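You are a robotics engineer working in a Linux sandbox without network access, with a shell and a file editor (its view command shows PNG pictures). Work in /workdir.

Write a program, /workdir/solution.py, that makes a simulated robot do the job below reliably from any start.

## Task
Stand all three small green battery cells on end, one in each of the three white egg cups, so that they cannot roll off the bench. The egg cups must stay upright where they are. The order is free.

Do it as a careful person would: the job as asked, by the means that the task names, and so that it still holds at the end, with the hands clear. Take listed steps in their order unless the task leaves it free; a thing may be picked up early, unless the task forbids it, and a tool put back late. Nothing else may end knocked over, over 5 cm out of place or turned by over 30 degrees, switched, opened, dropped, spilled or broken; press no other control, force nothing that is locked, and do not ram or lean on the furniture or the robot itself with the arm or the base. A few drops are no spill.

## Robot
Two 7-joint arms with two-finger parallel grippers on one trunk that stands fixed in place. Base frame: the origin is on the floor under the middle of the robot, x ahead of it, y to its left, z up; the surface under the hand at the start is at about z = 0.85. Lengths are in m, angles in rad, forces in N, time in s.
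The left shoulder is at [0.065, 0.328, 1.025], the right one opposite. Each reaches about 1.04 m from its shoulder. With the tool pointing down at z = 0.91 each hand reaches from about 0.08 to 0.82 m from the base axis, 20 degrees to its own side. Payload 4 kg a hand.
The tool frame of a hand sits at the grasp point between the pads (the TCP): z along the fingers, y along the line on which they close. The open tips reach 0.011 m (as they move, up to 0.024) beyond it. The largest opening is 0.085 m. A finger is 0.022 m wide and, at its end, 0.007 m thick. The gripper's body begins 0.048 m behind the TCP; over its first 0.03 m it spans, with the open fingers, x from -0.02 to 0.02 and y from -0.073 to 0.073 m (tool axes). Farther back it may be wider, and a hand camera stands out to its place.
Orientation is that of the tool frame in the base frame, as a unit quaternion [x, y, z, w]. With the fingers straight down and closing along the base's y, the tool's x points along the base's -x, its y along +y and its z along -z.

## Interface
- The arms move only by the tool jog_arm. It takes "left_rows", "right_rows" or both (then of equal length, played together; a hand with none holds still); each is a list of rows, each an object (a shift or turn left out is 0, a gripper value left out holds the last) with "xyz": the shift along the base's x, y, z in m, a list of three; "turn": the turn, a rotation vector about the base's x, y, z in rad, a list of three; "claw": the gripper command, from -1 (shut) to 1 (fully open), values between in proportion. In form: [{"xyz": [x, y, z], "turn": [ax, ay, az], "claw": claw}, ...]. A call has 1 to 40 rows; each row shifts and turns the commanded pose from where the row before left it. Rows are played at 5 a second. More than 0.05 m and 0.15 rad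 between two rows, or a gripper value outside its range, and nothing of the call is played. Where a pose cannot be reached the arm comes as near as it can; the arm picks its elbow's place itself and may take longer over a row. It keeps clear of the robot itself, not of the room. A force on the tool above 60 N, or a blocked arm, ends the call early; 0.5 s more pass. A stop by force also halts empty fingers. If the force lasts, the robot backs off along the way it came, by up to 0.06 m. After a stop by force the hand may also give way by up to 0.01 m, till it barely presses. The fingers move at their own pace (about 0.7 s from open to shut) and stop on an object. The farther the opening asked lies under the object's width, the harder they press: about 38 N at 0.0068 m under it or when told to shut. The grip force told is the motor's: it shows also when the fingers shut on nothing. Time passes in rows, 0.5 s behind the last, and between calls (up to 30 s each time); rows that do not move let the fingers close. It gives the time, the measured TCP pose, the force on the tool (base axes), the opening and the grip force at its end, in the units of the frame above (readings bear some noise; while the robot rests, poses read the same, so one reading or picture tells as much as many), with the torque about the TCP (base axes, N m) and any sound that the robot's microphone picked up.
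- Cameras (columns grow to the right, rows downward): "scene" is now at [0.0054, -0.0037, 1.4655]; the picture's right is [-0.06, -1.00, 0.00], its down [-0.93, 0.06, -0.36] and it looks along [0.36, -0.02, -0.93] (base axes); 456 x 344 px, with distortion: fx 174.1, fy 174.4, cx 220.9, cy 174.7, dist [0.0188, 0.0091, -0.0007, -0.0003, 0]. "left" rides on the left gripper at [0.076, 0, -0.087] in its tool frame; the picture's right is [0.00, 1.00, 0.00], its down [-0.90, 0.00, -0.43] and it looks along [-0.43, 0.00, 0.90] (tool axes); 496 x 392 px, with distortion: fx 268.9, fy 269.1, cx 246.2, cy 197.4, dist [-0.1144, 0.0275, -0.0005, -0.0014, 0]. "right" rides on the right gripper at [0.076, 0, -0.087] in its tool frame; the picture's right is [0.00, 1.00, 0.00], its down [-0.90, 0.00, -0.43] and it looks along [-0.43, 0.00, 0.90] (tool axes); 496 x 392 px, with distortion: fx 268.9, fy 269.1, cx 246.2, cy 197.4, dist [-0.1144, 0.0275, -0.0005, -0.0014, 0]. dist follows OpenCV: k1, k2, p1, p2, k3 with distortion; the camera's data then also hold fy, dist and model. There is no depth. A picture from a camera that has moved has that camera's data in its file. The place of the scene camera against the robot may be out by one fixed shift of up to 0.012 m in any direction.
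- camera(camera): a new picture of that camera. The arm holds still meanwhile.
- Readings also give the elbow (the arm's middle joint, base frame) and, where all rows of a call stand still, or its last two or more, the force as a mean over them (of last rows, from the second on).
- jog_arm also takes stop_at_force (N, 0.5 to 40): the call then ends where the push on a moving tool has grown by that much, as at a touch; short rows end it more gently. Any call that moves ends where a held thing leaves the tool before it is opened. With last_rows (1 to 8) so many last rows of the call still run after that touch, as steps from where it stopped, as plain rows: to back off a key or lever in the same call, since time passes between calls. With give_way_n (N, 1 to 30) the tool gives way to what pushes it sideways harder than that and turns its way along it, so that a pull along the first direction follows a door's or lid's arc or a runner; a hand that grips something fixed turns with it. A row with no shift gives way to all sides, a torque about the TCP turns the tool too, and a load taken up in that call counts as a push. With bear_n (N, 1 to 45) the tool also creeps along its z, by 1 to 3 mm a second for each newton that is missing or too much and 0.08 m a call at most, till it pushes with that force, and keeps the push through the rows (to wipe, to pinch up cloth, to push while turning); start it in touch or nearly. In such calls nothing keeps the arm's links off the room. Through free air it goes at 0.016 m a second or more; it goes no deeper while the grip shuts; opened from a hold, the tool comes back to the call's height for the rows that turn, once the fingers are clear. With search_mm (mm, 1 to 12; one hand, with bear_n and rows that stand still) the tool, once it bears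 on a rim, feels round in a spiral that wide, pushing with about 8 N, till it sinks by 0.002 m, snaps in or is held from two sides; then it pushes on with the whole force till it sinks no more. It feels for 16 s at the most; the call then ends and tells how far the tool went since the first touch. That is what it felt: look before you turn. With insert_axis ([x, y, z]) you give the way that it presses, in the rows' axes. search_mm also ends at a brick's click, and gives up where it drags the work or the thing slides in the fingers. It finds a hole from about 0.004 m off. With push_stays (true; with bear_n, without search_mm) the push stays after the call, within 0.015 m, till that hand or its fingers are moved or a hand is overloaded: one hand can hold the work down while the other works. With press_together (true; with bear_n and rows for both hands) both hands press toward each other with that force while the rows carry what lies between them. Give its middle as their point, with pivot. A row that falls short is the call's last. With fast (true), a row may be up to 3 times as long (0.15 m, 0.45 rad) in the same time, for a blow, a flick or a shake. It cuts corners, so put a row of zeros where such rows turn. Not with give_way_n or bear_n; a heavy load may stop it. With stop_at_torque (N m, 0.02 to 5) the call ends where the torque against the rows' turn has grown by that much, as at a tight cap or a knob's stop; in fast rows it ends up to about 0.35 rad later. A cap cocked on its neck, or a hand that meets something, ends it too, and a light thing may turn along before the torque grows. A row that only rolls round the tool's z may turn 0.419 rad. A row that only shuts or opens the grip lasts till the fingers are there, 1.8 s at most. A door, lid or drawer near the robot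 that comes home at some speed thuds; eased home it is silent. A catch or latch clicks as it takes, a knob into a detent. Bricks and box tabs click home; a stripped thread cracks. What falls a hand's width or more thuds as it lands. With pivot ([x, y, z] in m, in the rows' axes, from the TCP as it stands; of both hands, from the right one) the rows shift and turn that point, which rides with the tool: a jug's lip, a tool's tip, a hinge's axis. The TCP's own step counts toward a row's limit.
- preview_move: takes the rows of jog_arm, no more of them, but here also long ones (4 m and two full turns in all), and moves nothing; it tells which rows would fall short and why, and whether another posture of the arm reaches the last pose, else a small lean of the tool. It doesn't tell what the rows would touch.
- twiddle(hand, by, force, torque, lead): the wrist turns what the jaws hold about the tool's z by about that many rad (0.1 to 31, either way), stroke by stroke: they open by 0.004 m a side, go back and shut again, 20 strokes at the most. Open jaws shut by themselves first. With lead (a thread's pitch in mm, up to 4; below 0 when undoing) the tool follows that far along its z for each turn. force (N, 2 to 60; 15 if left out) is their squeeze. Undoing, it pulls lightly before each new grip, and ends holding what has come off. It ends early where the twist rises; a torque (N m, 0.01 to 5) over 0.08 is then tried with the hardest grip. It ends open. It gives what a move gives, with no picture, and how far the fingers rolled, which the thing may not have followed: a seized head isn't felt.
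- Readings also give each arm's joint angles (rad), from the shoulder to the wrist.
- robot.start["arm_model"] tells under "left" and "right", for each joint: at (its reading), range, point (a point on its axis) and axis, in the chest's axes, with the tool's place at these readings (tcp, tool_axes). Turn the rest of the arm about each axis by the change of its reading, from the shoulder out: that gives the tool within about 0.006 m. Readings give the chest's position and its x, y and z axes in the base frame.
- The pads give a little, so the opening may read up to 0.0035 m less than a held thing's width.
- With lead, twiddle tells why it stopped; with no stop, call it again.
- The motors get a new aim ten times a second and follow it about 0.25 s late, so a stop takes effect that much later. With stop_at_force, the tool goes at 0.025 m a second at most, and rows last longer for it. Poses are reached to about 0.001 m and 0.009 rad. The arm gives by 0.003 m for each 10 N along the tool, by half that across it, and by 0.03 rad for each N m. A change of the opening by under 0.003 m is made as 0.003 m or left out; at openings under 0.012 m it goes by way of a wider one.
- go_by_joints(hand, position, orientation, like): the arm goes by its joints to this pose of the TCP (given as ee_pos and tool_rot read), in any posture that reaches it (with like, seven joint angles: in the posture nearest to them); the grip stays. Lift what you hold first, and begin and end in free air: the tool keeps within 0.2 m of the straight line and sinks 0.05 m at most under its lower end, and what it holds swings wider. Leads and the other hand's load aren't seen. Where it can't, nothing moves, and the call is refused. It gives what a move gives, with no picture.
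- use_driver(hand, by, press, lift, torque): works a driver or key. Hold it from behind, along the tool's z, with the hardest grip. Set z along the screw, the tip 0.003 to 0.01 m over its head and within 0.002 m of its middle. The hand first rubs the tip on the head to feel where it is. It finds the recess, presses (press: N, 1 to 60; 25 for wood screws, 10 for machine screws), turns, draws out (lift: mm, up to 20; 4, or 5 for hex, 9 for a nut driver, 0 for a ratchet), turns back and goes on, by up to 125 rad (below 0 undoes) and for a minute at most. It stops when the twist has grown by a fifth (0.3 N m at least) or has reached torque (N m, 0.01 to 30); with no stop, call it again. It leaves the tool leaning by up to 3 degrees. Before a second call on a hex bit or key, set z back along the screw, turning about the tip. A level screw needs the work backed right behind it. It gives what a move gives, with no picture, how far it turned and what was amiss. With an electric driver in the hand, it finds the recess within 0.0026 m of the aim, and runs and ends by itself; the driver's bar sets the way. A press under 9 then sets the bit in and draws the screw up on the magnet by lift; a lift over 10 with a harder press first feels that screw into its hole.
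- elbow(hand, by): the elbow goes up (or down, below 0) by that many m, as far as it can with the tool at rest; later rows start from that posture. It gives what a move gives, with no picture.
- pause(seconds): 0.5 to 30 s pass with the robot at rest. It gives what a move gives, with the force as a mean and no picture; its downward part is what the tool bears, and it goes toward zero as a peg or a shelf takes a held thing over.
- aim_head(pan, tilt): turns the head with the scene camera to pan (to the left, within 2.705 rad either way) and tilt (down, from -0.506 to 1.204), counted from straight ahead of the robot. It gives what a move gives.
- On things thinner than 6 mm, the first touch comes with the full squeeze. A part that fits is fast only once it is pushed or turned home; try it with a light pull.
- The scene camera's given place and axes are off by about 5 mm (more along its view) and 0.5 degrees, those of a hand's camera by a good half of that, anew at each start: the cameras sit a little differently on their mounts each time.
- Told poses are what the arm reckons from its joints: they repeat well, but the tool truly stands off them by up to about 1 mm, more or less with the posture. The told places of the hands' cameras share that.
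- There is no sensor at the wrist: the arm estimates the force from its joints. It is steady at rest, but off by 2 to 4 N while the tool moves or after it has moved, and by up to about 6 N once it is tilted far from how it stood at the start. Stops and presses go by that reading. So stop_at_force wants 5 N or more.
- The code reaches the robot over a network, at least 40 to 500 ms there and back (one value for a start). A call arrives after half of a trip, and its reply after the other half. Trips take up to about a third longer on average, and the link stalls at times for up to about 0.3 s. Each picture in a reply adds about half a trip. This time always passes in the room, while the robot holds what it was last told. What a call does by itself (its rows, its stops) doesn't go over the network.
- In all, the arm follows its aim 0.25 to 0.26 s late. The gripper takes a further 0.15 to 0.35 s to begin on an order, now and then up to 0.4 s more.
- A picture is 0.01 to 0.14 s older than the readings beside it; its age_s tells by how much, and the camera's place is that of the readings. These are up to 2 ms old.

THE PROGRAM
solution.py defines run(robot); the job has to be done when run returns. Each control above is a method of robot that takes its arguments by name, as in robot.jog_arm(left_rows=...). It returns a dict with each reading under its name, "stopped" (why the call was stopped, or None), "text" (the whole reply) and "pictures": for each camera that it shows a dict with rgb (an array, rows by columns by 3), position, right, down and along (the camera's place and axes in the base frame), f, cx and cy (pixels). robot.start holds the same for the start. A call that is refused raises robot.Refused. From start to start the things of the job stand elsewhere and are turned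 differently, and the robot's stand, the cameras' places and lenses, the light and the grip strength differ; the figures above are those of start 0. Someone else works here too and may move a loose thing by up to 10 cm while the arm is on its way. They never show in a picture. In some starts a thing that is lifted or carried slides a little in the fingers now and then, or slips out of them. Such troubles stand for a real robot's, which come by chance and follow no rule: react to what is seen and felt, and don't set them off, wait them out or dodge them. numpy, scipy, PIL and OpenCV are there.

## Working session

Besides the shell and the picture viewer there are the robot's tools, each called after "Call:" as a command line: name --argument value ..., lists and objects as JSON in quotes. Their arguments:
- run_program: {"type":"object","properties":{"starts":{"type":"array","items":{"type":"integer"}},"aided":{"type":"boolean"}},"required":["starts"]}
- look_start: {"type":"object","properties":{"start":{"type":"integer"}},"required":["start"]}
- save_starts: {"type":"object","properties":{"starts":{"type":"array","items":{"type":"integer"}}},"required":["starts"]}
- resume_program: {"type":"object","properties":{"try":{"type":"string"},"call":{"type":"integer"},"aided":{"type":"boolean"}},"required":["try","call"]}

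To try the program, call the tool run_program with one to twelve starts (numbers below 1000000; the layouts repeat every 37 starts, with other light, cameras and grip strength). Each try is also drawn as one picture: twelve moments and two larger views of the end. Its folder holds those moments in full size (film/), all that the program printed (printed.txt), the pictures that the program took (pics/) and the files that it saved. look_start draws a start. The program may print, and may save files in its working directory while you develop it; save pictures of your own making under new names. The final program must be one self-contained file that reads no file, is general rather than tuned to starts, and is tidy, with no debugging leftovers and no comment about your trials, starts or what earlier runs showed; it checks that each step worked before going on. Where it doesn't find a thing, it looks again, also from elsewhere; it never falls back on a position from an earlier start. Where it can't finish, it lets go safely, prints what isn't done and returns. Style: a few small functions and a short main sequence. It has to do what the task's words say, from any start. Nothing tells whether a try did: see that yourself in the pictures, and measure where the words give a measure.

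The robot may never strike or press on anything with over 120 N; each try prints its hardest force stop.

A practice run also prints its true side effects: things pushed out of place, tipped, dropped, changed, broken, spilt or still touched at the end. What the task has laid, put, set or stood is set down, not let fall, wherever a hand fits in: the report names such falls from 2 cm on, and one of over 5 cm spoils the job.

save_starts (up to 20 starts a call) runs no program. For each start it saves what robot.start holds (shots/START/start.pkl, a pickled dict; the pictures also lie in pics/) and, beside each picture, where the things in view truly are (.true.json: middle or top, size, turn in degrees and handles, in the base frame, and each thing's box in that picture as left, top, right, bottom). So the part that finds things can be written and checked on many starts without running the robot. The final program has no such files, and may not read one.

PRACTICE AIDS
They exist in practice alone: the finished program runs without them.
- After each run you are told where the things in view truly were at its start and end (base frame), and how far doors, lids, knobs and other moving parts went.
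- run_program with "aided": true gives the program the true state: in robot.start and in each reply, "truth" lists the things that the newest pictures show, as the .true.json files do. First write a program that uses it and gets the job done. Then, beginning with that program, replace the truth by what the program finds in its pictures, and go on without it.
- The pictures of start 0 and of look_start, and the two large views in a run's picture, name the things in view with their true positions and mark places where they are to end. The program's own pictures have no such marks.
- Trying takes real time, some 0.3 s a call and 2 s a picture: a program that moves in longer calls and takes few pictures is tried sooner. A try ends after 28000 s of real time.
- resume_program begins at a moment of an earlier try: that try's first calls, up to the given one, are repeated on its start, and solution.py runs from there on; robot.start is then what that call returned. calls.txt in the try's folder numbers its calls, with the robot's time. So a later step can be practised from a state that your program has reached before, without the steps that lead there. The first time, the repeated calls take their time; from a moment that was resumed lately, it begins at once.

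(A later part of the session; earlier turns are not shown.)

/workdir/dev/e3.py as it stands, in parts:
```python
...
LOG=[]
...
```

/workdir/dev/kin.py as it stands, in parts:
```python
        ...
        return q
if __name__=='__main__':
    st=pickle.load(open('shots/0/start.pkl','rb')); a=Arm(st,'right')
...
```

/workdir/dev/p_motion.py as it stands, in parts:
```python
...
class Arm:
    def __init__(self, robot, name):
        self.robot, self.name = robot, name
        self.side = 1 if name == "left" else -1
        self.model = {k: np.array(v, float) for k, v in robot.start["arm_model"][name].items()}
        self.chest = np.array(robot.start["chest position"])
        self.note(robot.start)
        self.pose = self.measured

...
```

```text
right 0 pred [-1.733 -0.725 -0.9    1.786 -0.565  1.816 -0.59 ] 0.23 got [-1.641 -0.644 -0.944  1.782 -0.515  1.749 -0.71 ] err [-0.    -0.     0.001] None

start 21: the program ran to its end; ended at 32 s after 24 calls; force stops 0; side effects: none; picture: runs/005_start21/film.png
truly, at the start (base frame, m): rechargeable cell middle [0.486, 0.215, 0.857], turned 58.0 degrees; egg cup top [0.458, 0.143, 0.872], turned 89.0 degrees; rechargeable cell middle [0.434, -0.05, 0.857], turned -176.0 degrees; egg cup top [0.373, 0.009, 0.872], turned -136.0 degrees; rechargeable cell middle [0.518, -0.09, 0.857], turned -164.0 degrees; egg cup top [0.473, -0.392, 0.872], turned 86.0 degrees; egg cup middle [0.458, 0.143, 0.873], turned 89.0 degrees; fruit dryer door middle [0.583, 0.297, 0.985], turned to 0.0 degrees (shut 0.0, open 120.0); egg cup middle [0.373, 0.009, 0.873], turned -136.0 degrees; apple ring middle [0.41, 0.256, 0.854], turned -90.0 degrees; churn lid middle [0.647, -0.09, 1.006], turned to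 -0.0 degrees (shut 0.0, open 100.0); rubber bung middle [0.4, -0.31, 0.865], turned -90.0 degrees; churn beater middle [0.65, -0.104, 0.95], turned to -0.0 degrees (shut 0.0, open 360.0); apple ring middle [0.41, 0.334, 0.854], turned -90.0 degrees; churn crank middle [0.65, -0.191, 0.914], turned to -0.0 degrees (shut 0.0, open 360.0); fruit dryer upper tray middle [0.735, 0.3, 1.044], slid to 0.0 (shut 0.0, open 0.2)
truly, at the end (base frame, m): rechargeable cell middle [0.486, 0.215, 0.857], turned 58.0 degrees; egg cup top [0.458, 0.143, 0.872], turned 89.0 degrees; rechargeable cell middle [0.434, -0.05, 0.857], turned -176.0 degrees; egg cup top [0.373, 0.009, 0.872], turned -136.0 degrees; rechargeable cell middle [0.518, -0.09, 0.857], turned -164.0 degrees; egg cup top [0.473, -0.392, 0.872], turned 86.0 degrees; rubber bung middle [0.4, -0.31, 0.865], turned -90.0 degrees; apple ring middle [0.41, 0.256, 0.854], turned -90.0 degrees; apple ring middle [0.41, 0.334, 0.854], turned -90.0 degrees; fruit dryer switch middle [0.581, 0.2, 1.132], turned to -0.0 degrees (shut 0.0, open 36.0); fruit dryer door middle [0.583, 0.297, 0.985], turned to 0.0 degrees (shut 0.0, open 120.0); apple ring middle [0.41, 0.412, 0.854], turned -90.0 degrees; egg cup middle [0.458, 0.143, 0.873], turned 89.0 degrees; egg cup middle [0.473, -0.392, 0.873], turned 86.0 degrees; apple ring middle [0.41, 0.49, 0.854], turned -90.0 degrees; egg cup middle [0.373, 0.009, 0.873], turned -136.0 degrees
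truly, parts that move: fruit dryer door turns from 0 (shut) to 120 (open) degrees: 0 at the start, 0 to 0 on the way, 0 at the end; churn lid turns from 0 (shut) to 100 (open) degrees: -0 at the start, -0 to -0 on the way, -0 at the end; churn beater turns from 0 (shut) to 360 (open) degrees: -0 at the start, -0 to -0 on the way, -0 at the end; churn crank turns from 0 (shut) to 360 (open) degrees: -0 at the start, -0 to -0 on the way, -0 at the end; fruit dryer upper tray slides from 0 (shut) to 200 (open) mm: 0 at the start, 0 to 0 on the way, 0 at the end; fruit dryer switch turns from 0 (shut) to 36 (open) degrees: -0 at the start, -0 to -0 on the way, -0 at the end
left 0 pred [ 0.157  0.009 -0.576  1.622  0.005  1.512  2.408] 0.5 got [ 0.157  0.003 -0.576  1.627  0.005  1.508  2.409] err [-0.001  0.     0.   ] None
left 0 pred [ 0.017 -0.12  -0.416  1.719 -0.048  1.532  2.712] 0.34 got [ 0.03  -0.122 -0.401  1.723 -0.051  1.529  2.716] err [0. 0. 0.] None
elbow [ 0.031 -0.12  -0.405  1.721 -0.047  1.531  2.71 ] [0.0071, 0.338, 1.4422] None 3.4
right 0 pred [-0.503 -0.166 -0.793  1.596 -0.118  1.66   2.848] 0.21 got [-0.459 -0.162 -0.763  1.599 -0.11   1.655  2.834] err [0. 0. 0.] None
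right 0 pred [-0.454 -0.158 -0.785  1.713 -0.111  1.54   2.821] 0.23 got [-0.44  -0.152 -0.778  1.71  -0.106  1.541  2.813] err [-0. -0. -0.] None
elbow [-0.44  -0.155 -0.775  1.712 -0.108  1.539  2.815] [-0.006, -0.307, 1.4401] None 6.8
left 0 pred [ 0.011 -0.12  -0.422  1.719 -0.049  1.532  2.513] 0.44 got [ 0.016 -0.12  -0.419  1.721 -0.047  1.531  2.512] err [ 0. -0.  0.] None
right 0 pred [-0.477 -0.159 -0.802  1.711 -0.114  1.542  2.626] 0.33 got [-0.506 -0.164 -0.822  1.712 -0.119  1.543  2.637] err [-0. -0. -0.] None
left 0 pred [-0.11  -0.087 -0.538  1.817 -0.045  1.399  1.153] 0.52 got [-0.08  -0.08  -0.513  1.815 -0.04   1.401  1.145] err [ 0.001 -0.     0.   ] None
right 0 pred [-0.847 -0.187 -1.095  1.808 -0.168  1.423  1.355] 0.51 got [-0.843 -0.19  -1.089  1.81  -0.169  1.421  1.354] err [-0.  0.  0.] None
left 0 pred [-0.315 -0.267 -0.786  1.802 -0.054  1.262 -0.468] 0.65 got [-0.354 -0.274 -0.813  1.798 -0.065  1.267 -0.456] err [-0.    -0.001  0.   ] None
right 0 pred [-1.141 -0.723 -0.835  1.802 -0.62   1.547  0.287] 0.5 got [-1.072 -0.675 -0.86   1.801 -0.569  1.494  0.211] err [-0.001  0.001  0.   ] None
left 0 pred [-0.794 -0.186 -0.813  1.786 -0.136  1.485 -1.413] 0.56 got [-0.822 -0.194 -0.827  1.785 -0.143  1.489 -1.401] err [-0.001  0.     0.001] None
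right 0 pred [-1.729 -0.722 -0.902  1.785 -0.563  1.814 -0.595] 0.23 got [-1.63  -0.635 -0.951  1.78  -0.51   1.744 -0.724] err [-0.001  0.001  0.001] None

start 22: the program ran to its end; ended at 38 s after 24 calls; force stops 0; side effects: none; picture: runs/005_start22/film.png
truly, at the start (base frame, m): rechargeable cell middle [0.457, 0.28, 0.857], turned -162.0 degrees; egg cup top [0.425, 0.366, 0.872], turned -96.0 degrees; rechargeable cell middle [0.448, 0.113, 0.857], turned 64.0 degrees; egg cup top [0.44, 0.051, 0.872], turned -37.0 degrees; rechargeable cell middle [0.427, -0.147, 0.857], turned 76.0 degrees; egg cup top [0.429, -0.043, 0.872], turned 165.0 degrees; fruit dryer door middle [0.533, 0.397, 0.985], turned to 0.0 degrees (shut 0.0, open 120.0); egg cup middle [0.425, 0.366, 0.873], turned -96.0 degrees; fruit dryer upper tray middle [0.685, 0.4, 1.044], slid to 0.0 (shut 0.0, open 0.2); fruit dryer middle [0.69, 0.4, 1.005], turned -90.0 degrees; apple ring middle [0.36, 0.356, 0.854], turned -90.0 degrees; fruit dryer middle tray middle [0.685, 0.4, 0.974], slid to 0.0 (shut 0.0, open 0.2); churn lid middle [0.597, 0.01, 1.006], turned to -0.0 degrees (shut 0.0, open 100.0); egg cup middle [0.429, -0.043, 0.873], turned 165.0 degrees; apple ring middle [0.36, 0.434, 0.854], turned -90.0 degrees; fruit dryer lower tray middle [0.685, 0.4, 0.904], slid to 0.0 (shut 0.0, open 0.2)
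truly, at the end (base frame, m): rechargeable cell middle [0.457, 0.28, 0.857], turned -162.0 degrees; egg cup top [0.425, 0.366, 0.872], turned -96.0 degrees; rechargeable cell middle [0.448, 0.113, 0.857], turned 64.0 degrees; egg cup top [0.44, 0.051, 0.872], turned -37.0 degrees; rechargeable cell middle [0.427, -0.147, 0.857], turned 76.0 degrees; egg cup top [0.429, -0.043, 0.872], turned 165.0 degrees; fruit dryer switch middle [0.531, 0.3, 1.132], turned to -0.0 degrees (shut 0.0, open 36.0); rubber bung middle [0.35, -0.21, 0.865], turned -90.0 degrees; apple ring middle [0.36, 0.356, 0.854], turned -90.0 degrees; egg cup middle [0.425, 0.366, 0.873], turned -96.0 degrees; fruit dryer door middle [0.533, 0.397, 0.985], turned to 0.0 degrees (shut 0.0, open 120.0); apple ring middle [0.36, 0.434, 0.854], turned -90.0 degrees; stand mixer beater middle [0.59, -0.37, 0.981], turned to 0.0 degrees (shut 0.0, open 180.0); mixer bowl middle [0.59, -0.388, 0.966], turned -90.0 degrees; egg cup middle [0.44, 0.051, 0.873], turned -37.0 degrees; egg cup middle [0.429, -0.043, 0.873], turned 165.0 degrees
truly, parts that move: fruit dryer door turns from 0 (shut) to 120 (open) degrees: 0 at the start, 0 to 0 on the way, 0 at the end; fruit dryer upper tray slides from 0 (shut) to 200 (open) mm: 0 at the start, 0 to 0 on the way, 0 at the end; fruit dryer middle tray slides from 0 (shut) to 200 (open) mm: 0 at the start, 0 to 0 on the way, 0 at the end; churn lid turns from 0 (shut) to 100 (open) degrees: -0 at the start, -0 to -0 on the way, -0 at the end; fruit dryer lower tray slides from 0 (shut) to 200 (open) mm: 0 at the start, 0 to 0 on the way, 0 at the end; churn beater turns from 0 (shut) to 360 (open) degrees: -0 at the start, -0 to -0 on the way, -0 at the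 end; churn crank turns from 0 (shut) to 360 (open) degrees: -0 at the start, -0 to -0 on the way, -0 at the end; stand mixer beater turns from 0 (shut) to 180 (open) degrees: 0 at the start, 0 to 0 on the way, 0 at the end
left 0 pred [-0.349 -0.192 -0.445  1.88  -0.083  1.435  3.063] -0.01 got [-0.323 -0.192 -0.426  1.883 -0.079  1.433  3.054] err [-0.  0. -0.] None
left 0 pred [-0.248 -0.134 -0.632  1.716 -0.079  1.535  2.766] 0.09 got [-0.223 -0.131 -0.616  1.714 -0.073  1.536  2.756] err [0. 0. 0.] None
elbow [-0.223 -0.133 -0.613  1.717 -0.077  1.534  2.759] [0.0011, 0.323, 1.4409] None 4.5
right 0 pred [ 0.738  0.058 -0.086  1.462  0.005  1.622  2.317] 0.42 got [ 0.726  0.058 -0.099  1.463  0.007  1.621  2.314] err [-0. -0.  0.] None
right 0 pred [ 0.573 -0.121  0.054  1.733  0.006  1.529  2.62 ] 0.43 got [ 0.564 -0.122  0.049  1.733  0.003  1.529  2.623] err [ 0. -0. -0.] None
elbow [ 0.565 -0.12   0.047  1.733  0.005  1.529  2.62 ] [0.021, -0.3611, 1.443] None 9.0
left 0 pred [-0.25  -0.134 -0.633  1.716 -0.079  1.535  2.566] 0.39 got [-0.243 -0.133 -0.63   1.716 -0.077  1.534  2.557] err [-0. -0. -0.] None
right 0 pred [ 0.547 -0.12   0.032  1.733  0.004  1.529  2.426] 0.51 got [ 0.546 -0.119  0.031  1.731  0.003  1.529  2.426] err [ 0.  0. -0.] None
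left 0 pred [-0.417 -0.104 -0.798  1.813 -0.076  1.402  1.205] 0.52 got [-0.428 -0.099 -0.813  1.81  -0.072  1.405  1.203] err [-0.     0.    -0.001] None
right 0 pred [ 0.43  -0.086 -0.055  1.831 -0.005  1.397  1.086] 0.53 got [ 0.424 -0.087 -0.059  1.834 -0.005  1.393  1.087] err [-0. -0. -0.] None
left 0 pred [-0.786 -0.469 -0.918  1.801 -0.338  1.336 -0.103] 0.65 got [-0.843 -0.506 -0.915  1.799 -0.384  1.36  -0.051] err [ 0.    -0.001  0.001] None
right 0 pred [ 0.317 -0.183 -0.364  1.812  0.129  1.268 -0.707] 0.65 got [ 0.305 -0.182 -0.375  1.81   0.129  1.272 -0.712] err [-0.  0.  0.] None
left 0 pred [-1.51  -0.531 -0.995  1.784 -0.441  1.658 -0.871] 0.38 got [-1.508 -0.536 -0.986  1.784 -0.443  1.662 -0.867] err [-0.001 -0.     0.001] None
right 0 pred [-0.018 -0.13  -0.209  1.801 -0.027  1.468 -1.6  ] 0.57 got [-0.026 -0.134 -0.213  1.801 -0.031  1.47  -1.595] err [-0.001  0.     0.001] None

start 24: the program ran to its end; ended at 31 s after 24 calls; force stops 0; side effects: none; picture: runs/005_start24/film.png
truly, at the start (base frame, m): rechargeable cell middle [0.401, 0.165, 0.857], turned -89.0 degrees; egg cup top [0.529, 0.239, 0.872], turned -114.0 degrees; rechargeable cell middle [0.348, -0.123, 0.857], turned -76.0 degrees; egg cup top [0.37, -0.044, 0.872], turned -104.0 degrees; rechargeable cell middle [0.378, -0.234, 0.857], turned 35.0 degrees; egg cup top [0.42, -0.399, 0.872], turned -87.0 degrees; fruit dryer switch middle [0.581, 0.2, 1.132], turned to -0.0 degrees (shut 0.0, open 36.0); rubber bung middle [0.4, -0.31, 0.865], turned -90.0 degrees; egg cup middle [0.37, -0.044, 0.873], turned -104.0 degrees; egg cup middle [0.42, -0.399, 0.873], turned -87.0 degrees; churn lid middle [0.647, -0.09, 1.006], turned to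 -0.0 degrees (shut 0.0, open 100.0); churn crank middle [0.65, -0.191, 0.914], turned to -0.0 degrees (shut 0.0, open 360.0); egg cup middle [0.529, 0.239, 0.873], turned -114.0 degrees; fruit dryer door middle [0.583, 0.297, 0.985], turned to 0.0 degrees (shut 0.0, open 120.0); stand mixer beater middle [0.64, -0.47, 0.981], turned to 0.0 degrees (shut 0.0, open 180.0); apple ring middle [0.41, 0.256, 0.854], turned -90.0 degrees
truly, at the end (base frame, m): rechargeable cell middle [0.401, 0.165, 0.857], turned -89.0 degrees; egg cup top [0.529, 0.239, 0.872], turned -114.0 degrees; rechargeable cell middle [0.348, -0.123, 0.857], turned -76.0 degrees; egg cup top [0.37, -0.044, 0.872], turned -104.0 degrees; rechargeable cell middle [0.378, -0.234, 0.857], turned 35.0 degrees; egg cup top [0.42, -0.399, 0.872], turned -87.0 degrees; rubber bung middle [0.4, -0.31, 0.865], turned -90.0 degrees; apple ring middle [0.41, 0.256, 0.854], turned -90.0 degrees; apple ring middle [0.41, 0.334, 0.854], turned -90.0 degrees; fruit dryer switch middle [0.581, 0.2, 1.132], turned to -0.0 degrees (shut 0.0, open 36.0); egg cup middle [0.42, -0.399, 0.873], turned -87.0 degrees; fruit dryer door middle [0.583, 0.297, 0.985], turned to 0.0 degrees (shut 0.0, open 120.0); apple ring middle [0.41, 0.412, 0.854], turned -90.0 degrees; egg cup middle [0.529, 0.239, 0.873], turned -114.0 degrees; egg cup middle [0.37, -0.044, 0.873], turned -104.0 degrees; apple ring middle [0.41, 0.49, 0.854], turned -90.0 degrees
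truly, parts that move: fruit dryer switch turns from 0 (shut) to 36 (open) degrees: -0 at the start, -0 to -0 on the way, -0 at the end; churn lid turns from 0 (shut) to 100 (open) degrees: -0 at the start, -0 to -0 on the way, -0 at the end; churn crank turns from 0 (shut) to 360 (open) degrees: -0 at the start, -0 to -0 on the way, -0 at the end; fruit dryer door turns from 0 (shut) to 120 (open) degrees: 0 at the start, 0 to 0 on the way, 0 at the end; stand mixer beater turns from 0 (shut) to 180 (open) degrees: 0 at the start, 0 to 0 on the way, 0 at the end; churn beater turns from 0 (shut) to 360 (open) degrees: -0 at the start, -0 to -0 on the way, -0 at the end; stand mixer head turns from 0 (shut) to 50 (open) degrees: 0 at the start, 0 to 0 on the way, 0 at the end
left 0 pred [ 0.485  0.108 -0.391  1.698  0.042  1.343  2.256] 0.63 got [ 0.471  0.106 -0.408  1.703  0.045  1.339  2.25 ] err [-0.001  0.001 -0.   ] None
left 0 pred [ 0.257 -0.116 -0.215  1.725 -0.025  1.53   2.671] 0.38 got [ 0.262 -0.119 -0.208  1.728 -0.026  1.529  2.672] err [-0.001  0.001  0.   ] None
elbow [ 0.264 -0.117 -0.209  1.726 -0.024  1.531  2.669] [0.0129, 0.3481, 1.4432] None 3.9
right 0 pred [-1.322  0.488 -2.132  1.866  0.409  1.552  2.266] 0.43 got [-1.293  0.511 -2.14   1.871  0.431  1.56   2.227] err [-0.    -0.    -0.001] None
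right 0 pred [-1.122  0.327 -2.02   1.708  0.296  1.578  2.225] 0.46 got [-1.121  0.321 -2.012  1.705  0.291  1.578  2.232] err [0.001 0.    0.   ] None
elbow [-1.555  0.173 -2.201  1.71   0.141  1.532  2.484] [0.0458, -0.397, 1.44] None 8.4
left 0 pred [ 0.246 -0.116 -0.224  1.725 -0.026  1.53   2.474] 0.48 got [ 0.246 -0.117 -0.225  1.726 -0.026  1.531  2.475] err [-0.  0. -0.] None
right 0 pred [-1.599  0.165 -2.23   1.711  0.13   1.533  2.299] 0.51 got [-1.618  0.162 -2.243  1.71   0.127  1.531  2.304] err [0.001 0.    0.   ] None
left 0 pred [ 0.132 -0.083 -0.323  1.823 -0.027  1.398  1.122] 0.52 got [ 0.145 -0.082 -0.311  1.822 -0.028  1.401  1.117] err [-0.001  0.     0.   ] None
right 0 pred [-1.838  0.096 -2.345  1.814  0.069  1.395  1.049] 0.52 got [-1.831  0.093 -2.339  1.812  0.07   1.398  1.049] err [0. 0. 0.] None
left 0 pred [-0.013 -0.211 -0.601  1.806  0.049  1.26  -0.602] 0.65 got [-0.003 -0.211 -0.599  1.805  0.056  1.262 -0.609] err [-0.    -0.     0.001] None
right 0 pred [-1.969  0.179 -2.761  1.813  0.289  1.29  -0.842] 0.29 got [-1.829  0.187 -2.656  1.812  0.316  1.297 -0.881] err [-0.     0.001  0.   ] None
left 0 pred [-0.348 -0.139 -0.48   1.794 -0.065  1.472 -1.535] 0.57 got [-0.337 -0.145 -0.468  1.796 -0.068  1.473 -1.538] err [-0.001 -0.     0.001] None
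right 0 pred [-2.176  0.149 -2.459  1.791  0.094  1.467 -1.713] 0.41 got [-2.152  0.15  -2.438  1.787  0.093  1.471 -1.717] err [-0.     0.     0.001] None
```

```bash
cd /workdir
cat > dev/data.py <<'E'
import pickle,glob,json,numpy as np
def truth(s):
    T=json.load(open(f'/workdir/shots/{s%37}/pics/000_scene.true.json'))['things']
    cups=[np.array(t['top'][:2]) for t in T if t['name']=='egg cup' and 'top' in t]
    cells=[(np.array(t['centre']),np.radians(t['yaw']-90)) for t in T if 'cell' in t['name']]
    return cups,cells
def surveys():
    for f in sorted(glob.glob('/workdir/runs/005_start*/log.pkl'),key=lambda f:int(f.split('start')[1].split('/')[0])):
        s=int(f.split('start')[1].split('/')[0]); L=pickle.load(open(f,'rb'))
        yield s,[l[1:4] for l in L if l[0]=='pic']
E
python3 - <<'E'
import sys; sys.path.insert(0,'/workdir/dev')
from data import *; import cv2
for s,P in surveys():
    if s==4:
        ims=[p[2]['rgb'] for p in P[:8]]
        cv2.imwrite('/workdir/dev/m.png',cv2.resize(np.vstack([np.hstack(ims[0::2]),np.hstack(ims[1::2])]),None,fx=0.75,fy=0.75,interpolation=cv2.INTER_AREA)[:,:,::-1])
E
```

```text
(no output)
```

View /workdir/dev/m.png

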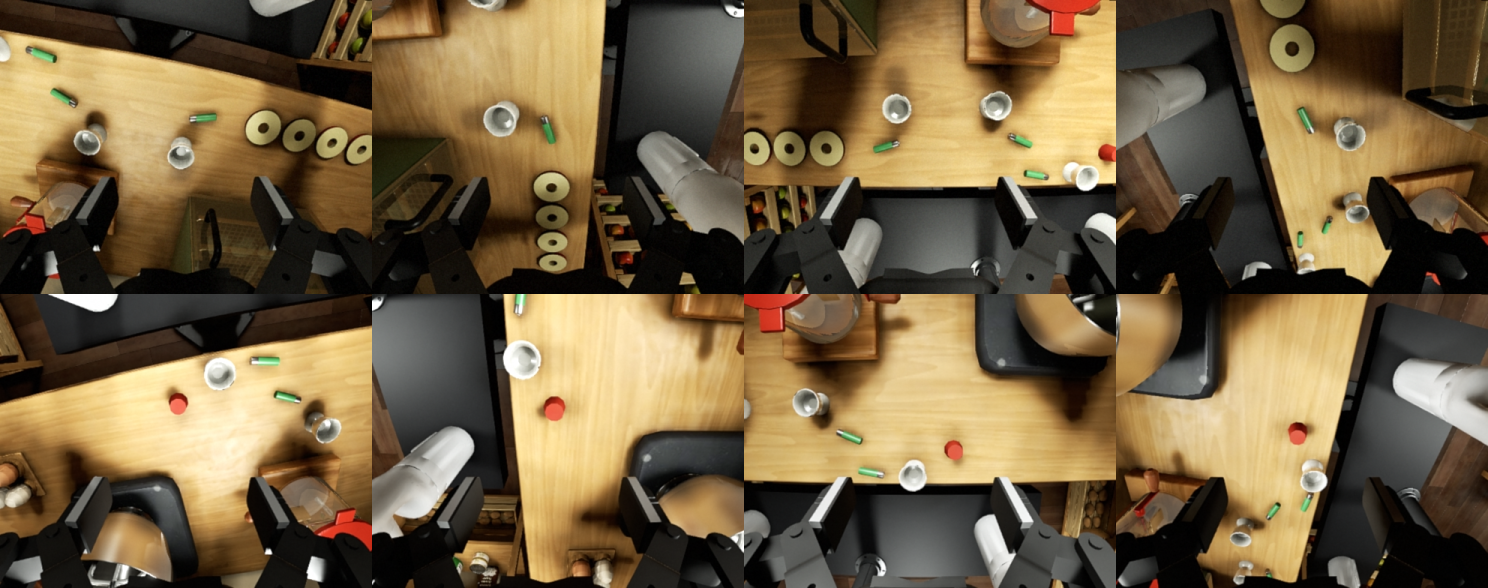

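```bash
cd /workdir; cat > dev/v0.py <<'E'
import sys; sys.path.insert(0,'/workdir/dev')
from data import *
import cv2, warnings
from scipy import ndimage
warnings.simplefilter('ignore')
class View:
    def __init__(s,p):
        s.p=p; s.position=p['position']; s.axes=np.array([p['right'],p['down'],p['along']]); s.rgb=p['rgb'].astype('f4')
        h,w=s.rgb.shape[:2]; v,u=np.mgrid[:h,:w]
        s.open=~((v>228)&(abs(u-p['cx'])>78)|(v>345))
    def project(s,P):
        d=(P-s.position)@s.axes.T; w=np.maximum(d[...,2],1e-3); x=d[...,0]/w; y=d[...,1]/w
        k1,k2,p1,p2,_=s.p['dist']; r2=x*x+y*y; g=1+k1*r2+k2*r2*r2
        return (s.p['cx']+s.p['f']*(x*g+2*p1*x*y+p2*(r2+2*x*x))).astype('f4'),(s.p['cy']+s.p['fy']*(y*g+p1*(r2+2*y*y)+2*p2*x*y)).astype('f4')
    def sample(s,im,P):
        im=np.where(s.open if im.ndim==2 else s.open[...,None],im,np.nan).astype('f4')
        return cv2.remap(im,*s.project(P),cv2.INTER_LINEAR,borderMode=cv2.BORDER_CONSTANT,borderValue=(np.nan,)*4)
def grid(z,step=0.002):
    x,y=np.meshgrid(np.arange(0.6,0.2,-step),np.arange(0.55,-0.55,-step),indexing='ij'); return np.dstack([x,y,np.full_like(x,z)])
if __name__=='__main__':
    rows=[]
    for s,P in surveys():
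        if s not in (2,4,15,22,24): continue
        V=[View(p[2]) for p in P[:8]]
        a=np.nanmedian([v.sample(v.rgb,grid(0.85)) for v in V],0)
        bl=np.nanmedian([v.sample(np.log((v.rgb[...,2]+6)/(v.rgb[...,0]+6)),grid(0.896)) for v in V],0)
        rows.append(np.hstack([np.nan_to_num(a),np.repeat(np.clip(np.nan_to_num(bl+1.5)*150,0,255)[...,None],3,2)]))
    cv2.imwrite('/workdir/dev/m.png',np.vstack(rows)[:,:,::-1].astype('u1'))
E
python3 dev/v0.py
```

```text
(no output)
```

View /workdir/dev/m.png

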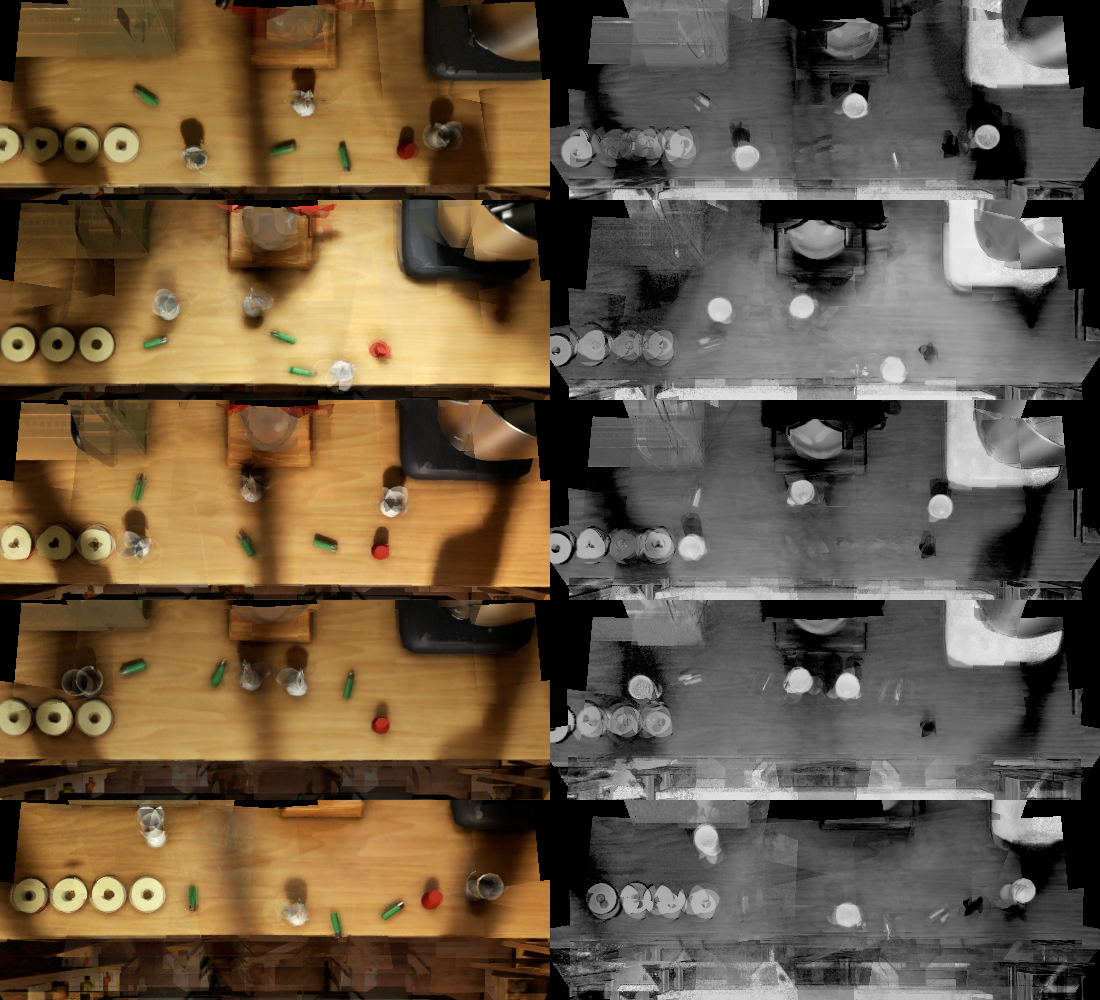

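```bash
cd /workdir; cat > dev/v1.py <<'E'
import sys; sys.path.insert(0,'/workdir/dev')
from data import *
import cv2, warnings, time
from scipy import ndimage
from scipy.optimize import least_squares
warnings.simplefilter('ignore')
np.set_printoptions(precision=1, suppress=True, linewidth=170)
BENCH=0.85; RIM=BENCH+0.046; RIM_RADIUS=0.021
def turn(v): return cv2.Rodrigues(np.asarray(v,float))[0]
class View:
    def __init__(self, picture, mount):
        self.picture, self.mount = picture, mount
        red, green, blue = np.log(cv2.GaussianBlur(picture["rgb"].astype("f4"), (0, 0), 0.6) + 8).transpose(2, 0, 1)
        self.blue, self.pale, self.green = blue, blue - red, green - np.maximum(red, blue)
        row, column = np.indices(red.shape)
        self.hidden = np.where((row > 228) & (abs(column - picture["cx"]) > 78) | (row > 345), np.nan, 0).astype("f4")
    def frame(self):
        axes = np.array([self.picture[k] for k in ("right", "down", "along")])
        return self.picture["position"] + self.mount[:3] @ axes, turn(self.mount[3:]) @ axes
    def project(self, points):
        position, axes = self.frame()
        local = (points - position) @ axes.T
        x, y = (local[..., i] / np.maximum(local[..., 2], 1e-3) for i in (0, 1))
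        k1, k2, p1, p2, _ = self.picture["dist"]
        r2 = x * x + y * y
        gain = 1 + k1 * r2 + k2 * r2 * r2 + 2 * p1 * y + 2 * p2 * x
        return (self.picture["cx"] + self.picture["f"] * (x * gain + p2 * r2),
                self.picture["cy"] + self.picture["fy"] * (y * gain + p1 * r2))
    def sample(self, image, points):
        column, row = (c.astype("f4") for c in self.project(points))
        return cv2.remap(image + self.hidden, column, row, cv2.INTER_LINEAR, borderValue=np.nan)
def plane(xs, ys, z): return np.stack(np.broadcast_arrays(xs[:, None], ys[None], z), -1)
STEP=0.002
XS,YS=np.arange(0.15,0.68,STEP),np.arange(-0.6,0.6,STEP)
def fuse(views,name,z):
    maps=np.array([v.sample(getattr(v,name),plane(XS,YS,z)) for v in views])
    return np.where(np.isfinite(maps).sum(0)>=2,np.nanmedian(maps,0),np.nan)
def find_cups(views,n=3):
    pale=fuse(views,'pale',RIM); pale=np.where(np.isnan(pale),np.nanmedian(pale),pale)
    pale=cv2.GaussianBlur(pale,(0,0),0.8); middle=cv2.GaussianBlur(pale,(0,0),3)
    ring=lambda r,a: np.roll(pale,(-round(r/STEP*np.cos(a)),-round(r/STEP*np.sin(a))),(0,1))
    steps=[np.minimum(ring(RIM_RADIUS-0.004,a),middle)-ring(RIM_RADIUS+0.005,a) for a in np.arange(24)*np.pi/12]
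    score=cv2.GaussianBlur(np.sort(steps,0)[3:14].mean(0),(0,0),1)
    out=[]
    for _ in range(n):
        i,j=np.unravel_index(score.argmax(),score.shape); out.append((np.array([XS[i],YS[j],RIM]),score[i,j]))
        score[np.hypot(XS[:,None]-XS[i],YS-YS[j])<0.04]=-9
    return out
W=(1,1); TAU=0.03
def fit_rim(view,near,reach=0.012,R=None):
    R=R or RIM_RADIUS
    step=0.0005; half=round((R+0.003)/step); offsets=np.arange(-half-round(reach/step),half+round(reach/step)+1)*step
    points=plane(near[0]+offsets,near[1]+offsets,RIM)
    dx,dy=np.mgrid[-half:half+1,-half:half+1]*step; radius=np.hypot(dx,dy)+1e-9
    ring=np.exp(-0.5*((radius-R)/0.0005)**2); ring/=ring.sum(); score=0
    for w,image in zip(W,(view.blue,view.pale)):
        gx,gy=np.gradient(view.sample(image,points)); size=np.sqrt(gx**2+gy**2+TAU**2)
        for g,d in ((gx,dx),(gy,dy)):
            score=score-w*cv2.matchTemplate(np.nan_to_num(g/size).astype('f4'),(ring*d/radius).astype('f4'),cv2.TM_CCORR)/sum(W)
    score=cv2.resize(score,None,fx=3,fy=3,interpolation=cv2.INTER_CUBIC)
    i,j=np.unravel_index(score.argmax(),score.shape)
    return np.array([*(near[:2]+(np.array([i,j])-(len(score)-1)/2)*step/3),RIM]),score[i,j]
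def whole(view,c):
    a=np.arange(12)*np.pi/6; P=c+0.026*np.c_[np.cos(a),np.sin(a),0*a]
    return np.isfinite(view.sample(view.pale,P[None])).all()
def calibrate(views,mounts,cups):
    obs=[]
    for v in views:
        for k,c in enumerate(cups):
            if whole(v,c):
                f,sc=fit_rim(v,c)
                if sc>0.2: obs.append((v,k,np.array(v.project(f)),sc))
    def res(x):
        mounts[:]=x[:12].reshape(2,6); C=x[12:].reshape(-1,2)
        return np.r_[np.concatenate([(np.array(v.project(np.r_[C[k],RIM]))-px)/0.4 for v,k,px,_ in obs]),(mounts/np.repeat([0.003,0.005],3)).ravel()]
    r=least_squares(res,np.r_[mounts.ravel(),np.array(cups)[:,:2].ravel()],loss='soft_l1',f_scale=1.5,x_scale=0.001); e=res(r.x)
    return r.x[12:].reshape(-1,2),e[:-12]*0.4,[o[3] for o in obs]
if __name__=='__main__':
    for s,P in surveys():
        t=time.time(); M=np.zeros((2,6)); V=[View(p[2],M[int(p[0]=='right')]) for p in P[:8]]
        cups,_=truth(s); f=find_cups(V,5)
        err=[min(np.linalg.norm(c[:2]-t_) for t_ in cups)*1000 for c,_ in f]
        C,e,sc=calibrate(V,M,[c for c,_ in f[:3]])
        E=np.array([min((c-t_ for t_ in cups),key=np.linalg.norm) for c in C])*1000
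        print(s,np.array([x[1]*100 for x in f]).astype(int),np.array(err[:3]),'n',len(sc),'minsc %.2f rms %.2f max %.1f'%(min(sc),e.std(),abs(e).max()),E.ravel(),(M*1000).ravel().round().astype(int),'%.1fs'%(time.time()-t))
E
python3 dev/v1.py
```

```text
2 [34 28 26 20 19] [1.  1.4 2.2] n 12 minsc 0.25 rms 1.60 max 6.3 [ 0.8 -6.4  5.1  3.9  3.5  3.5] [  4  -3  12   3   2   6  -6   0  -8   0 -13   0] 0.3s
3 [31 28 26 17 16] [2.  2.2 1.4] n 11 minsc 0.35 rms 0.93 max 2.3 [ 7.9 -2.6  5.8  0.8  3.2 -3.6] [ -5  -3   2  -1  -6  20   1  -3  -1   0   1 -31] 0.2s
4 [36 36 29 17 16] [  0.    2.2 261.8] n 10 minsc 0.25 rms 0.90 max 2.9 [   1.4    5.1   10.     1.7 -187.4  186.9] [  3  -9   3  26   3  52   4  -5  -4  -4  -3 -34] 0.2s
5 [32 30 29 12 11] [1. 7. 1.] n 11 minsc 0.29 rms 2.67 max 8.0 [ 0.9  3.6  2.6 -6.5  0.9 -5.1] [  7   3   1  -4   3  -2  -4   1   9   2 -22  -3] 0.2s
8 [27 27 24 10  9] [ 6.3 12.   2.8] n 7 minsc 0.36 rms 0.29 max 0.8 [  2.3 -12.1   7.8  -1.1   4.2   0.6] [ 1  4  0  2 -6  8  0  2  1  2 -1  0] 0.2s
9 [37 37 26 19 14] [1.  1.4 2.2] n 13 minsc 0.36 rms 1.32 max 4.4 [-1.  -2.5  0.8  1.7  1.9 -3.9] [  0  -2   1   3  -3   6   4 -10   8  26   4   4] 0.2s
11 [36 30 23 20 20] [1.  2.  8.5] n 11 minsc 0.34 rms 0.67 max 2.0 [2.2 2.2 4.6 2.5 3.8 2.3] [ 3 -7  7  2  1  5 -1  1  0  0 -7  1] 0.2s
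15 [35 34 26 20 18] [1.  1.4 1.4] n 11 minsc 0.33 rms 0.54 max 1.7 [ 5.2  1.3  3.7 -0.5  2.9 -1. ] [ 1 -5  6 -2 -9  3  1 -1 -1  2  2 -4] 0.2s
17 [36 34 23 15 12] [7.  4.2 3.6] n 10 minsc 0.28 rms 0.88 max 3.0 [ 1.9  0.  -0.3  1.1 -0.5  0.3] [ -6 -18   0  48   0   3   4  -5  -4  13   0   8] 0.2s
21 [28 25 23 22 13] [ 1.4 83.4  2.2] n 6 minsc 0.34 rms 0.15 max 0.3 [ 0.2 -1.7 87.2 23.5  0.6  2.3] [ 0 -1  1  1 -3  0  2 -1  7 -1 -2  1] 0.2s
22 [34 33 30 14 12] [3.2 1.  4.1] n 7 minsc 0.29 rms 0.79 max 1.9 [ 7.6 -2.2  7.9 -2.4  6.3  4.6] [ 3 -1  0 -3  5  9  5 -2 -3 -3  1 -5] 0.2s
24 [29 26 20 14 11] [133.8   2.    1.4] n 8 minsc 0.35 rms 0.26 max 0.6 [139.5  23.    1.6  -5.1   3.9   1.5] [-2  1 -3 -2  2  3 -5  0 -2  0  4  0] 0.2s
```

```bash
cd /workdir; cat > dev/t1.py <<'E'
from v1 import *
tiles=[];best=[]
for s,P in surveys():
    M=np.zeros((2,6)); V=[View(p[2],M[int(p[0]=='right')]) for p in P[:8]]
    for c in truth(s)[0]:
        c=np.r_[c,RIM]
        for v in V:
            if whole(v,c):
                Rs=np.arange(0.018,0.026,0.0005); sc=[fit_rim(v,c,R=R)[1] for R in Rs]; best.append(sc)
                if s in (2,5):
                    f,_=fit_rim(v,c); o=np.arange(-75,75)*0.0005; pts=plane(c[0]+o,c[1]+o,RIM)
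                    im=cv2.remap(v.picture['rgb'],*[a.astype('f4') for a in v.project(pts)],cv2.INTER_CUBIC)
                    for a in np.arange(24)*np.pi/12: cv2.circle(im,(round(75+((f-c)[1]+RIM_RADIUS*np.sin(a))/0.0005),round(75+((f-c)[0]+RIM_RADIUS*np.cos(a))/0.0005)),0,(255,0,0),1)
                    tiles.append(im)
print(Rs*1000,np.mean(best,0)*100)
tiles=tiles[:24]; cv2.imwrite('/workdir/dev/m.png',np.vstack([np.hstack(tiles[i:i+8]) for i in (0,8,16)])[:,:,::-1])
E
python3 dev/t1.py
```

```text
[18.  18.5 19.  19.5 20.  20.5 21.  21.5 22.  22.5 23.  23.5 24.  24.5 25.  25.5] [37.  37.6 38.2 38.8 39.5 40.1 40.4 40.6 43.6 58.4 73.3 81.4 85.1 85.9 84.1 79.3]Traceback (most recent call last):
  File "/workdir/dev/t1.py", line 16, in <module>
    tiles=tiles[:24]; cv2.imwrite('/workdir/dev/m.png',np.vstack([np.hstack(tiles[i:i+8]) for i in (0,8,16)])[:,:,::-1])
                                                       ~~~~~~~~~^^^^^^^^^^^^^^^^^^^^^^^^^^^^^^^^^^^^^^^^^^^^^
    return _nx.concatenate(arrs, 0, dtype=dtype, casting=casting)
           ~~~~~~~~~~~~~~~^^^^^^^^^^^^^^^^^^^^^^^^^^^^^^^^^^^^^^^
ValueError: all the input array dimensions except for the concatenation axis must match exactly, but along dimension 1, the array at index 0 has size 1200 and the array at index 2 has size 1050
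```

View /workdir/dev/m.png

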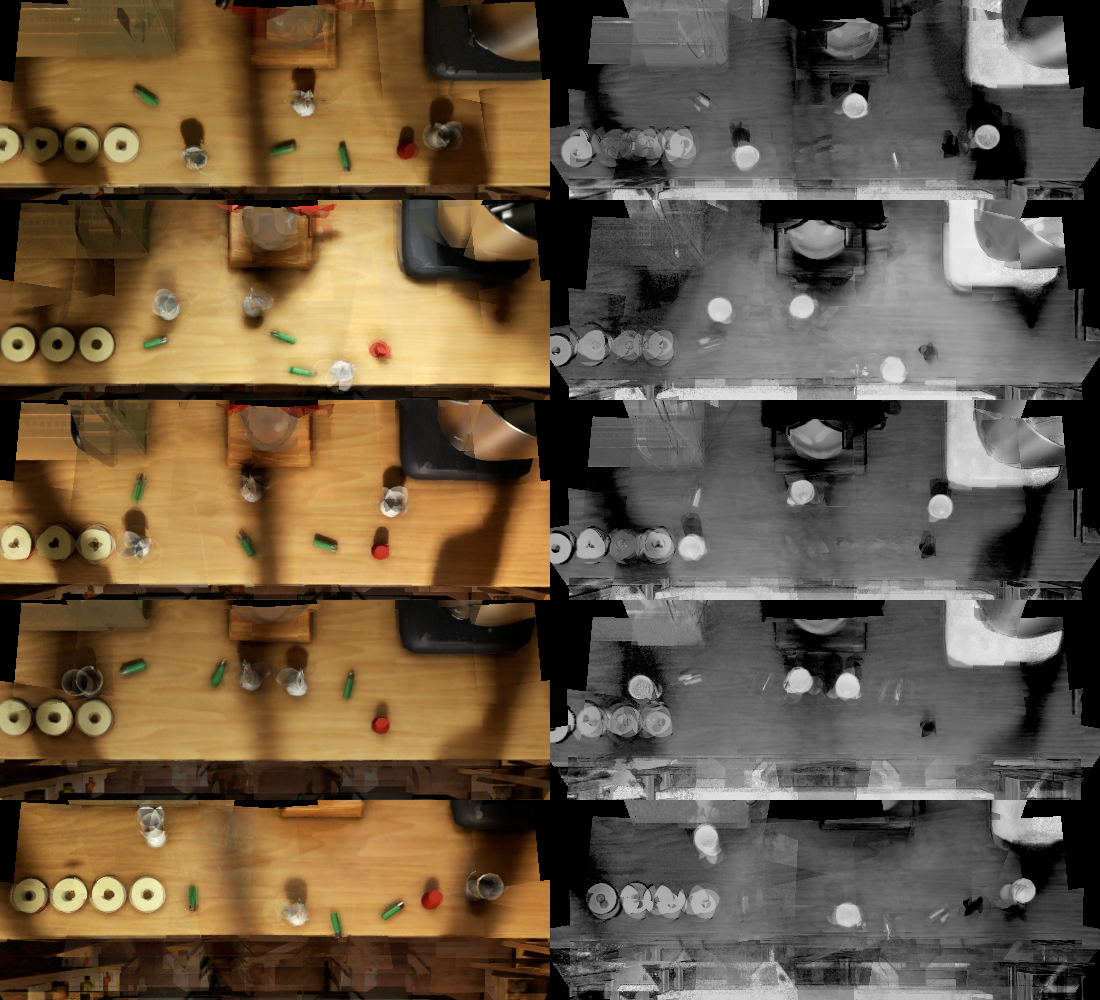

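```bash
cd /workdir; sed -i 's/RIM_RADIUS=0.021/RIM_RADIUS=0.0242/; s/P=c+0.026/P=c+0.028/' dev/v1.py; python3 dev/v1.py
```

```text
2 [74 54 37 22 19] [1.  4.2 2.2] n 12 minsc 0.85 rms 0.18 max 0.5 [-1.4 -0.3 -1.3 -0.7 -0.2 -0.1] [ 3  3  2  0 -2 -7  0  1 -4  0  1 -3] 0.2s
3 [59 47 43 11 10] [2.  2.2 1.4] n 10 minsc 0.74 rms 0.16 max 0.5 [-0.8 -1.7 -0.3 -2.3 -0.4 -0.4] [-2 -2  0  1  0 -1  3  0  0 -1 -1 -3] 0.2s
4 [46 46 24 16 15] [0.  2.2 1. ] n 12 minsc 0.61 rms 0.24 max 0.4 [ 0.6 -0.1  0.8  1.7 -0.3  0.5] [ 0  1 -3  2 -2 -1  4  0 -4 -3  0  0] 0.2s
5 [51 47 40 16  9] [1.  2.2 1. ] n 11 minsc 0.76 rms 0.26 max 0.5 [ 0.1 -1.   1.  -0.6 -0.3 -0.6] [ 2  1 -1  3 -1 -2 -2  2  0  5 -4 -2] 0.2s
8 [41 34 33  9  8] [6.  4.5 5.7] n 7 minsc 0.76 rms 0.11 max 0.2 [-3.  -1.1 -2.5 -5.1 -1.8 -2.1] [ 2  5  0  3 -2 -2 -1  5  2  4  0  2] 0.2s
9 [52 49 44 15 15] [1.4 1.  2.2] n 13 minsc 0.67 rms 0.46 max 1.8 [-1.6 -0.8  0.4 -1.   0.1 -0.4] [-1  0 -2  0 -4  4  1 -1 -1 -4 -2  7] 0.2s
11 [50 44 42 17 16] [2.  1.  2.2] n 11 minsc 0.73 rms 0.10 max 0.2 [ 0.4  0.4 -0.1  0.5  0.5  1.3] [ 2 -3 -1 -5 -2  3  2  1 -2  3 -1  1] 0.2s
15 [54 49 44 17 13] [1.4 1.  1.4] n 10 minsc 0.82 rms 0.17 max 0.4 [-0.7  0.3  0.1  1.4  0.7 -0.2] [ 3 -1 -2 -1 -4 -4  2  1 -3 -2  4  2] 0.2s
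17 [48 39 28 13 12] [4.2 9.2 1. ] n 10 minsc 0.42 rms 0.11 max 0.2 [-0.7 -0.1  0.2 -1.7 -0.5  0.5] [-5 -1 -6  1  2 -1  4  0 -8 -2 -2  3] 0.2s
21 [46 43 41 16 13] [ 1.4  2.2 81.5] n 6 minsc 0.78 rms 0.19 max 0.3 [-1.5  0.3 -2.5 -0.3 75.  32. ] [ 2 -1 -2 -1  2  3  1  1 -4  0 -2  6] 0.2s
22 [56 54 47 12  8] [1.4 1.  2.2] n 7 minsc 0.83 rms 0.09 max 0.2 [1.  0.3 0.9 1.1 1.4 1.3] [ 2  0  1  0 -1  0  0  0 -2 -1  3  0] 0.2s
24 [42 40 38 15 14] [  2.  133.8   3.2] n 8 minsc 0.80 rms 0.07 max 0.2 [  0.1  -0.4 145.3  33.6  -0.5  -0.4] [-1  1 -3  1  5 -2  0  2 -2  1  0 -1] 0.2s
```

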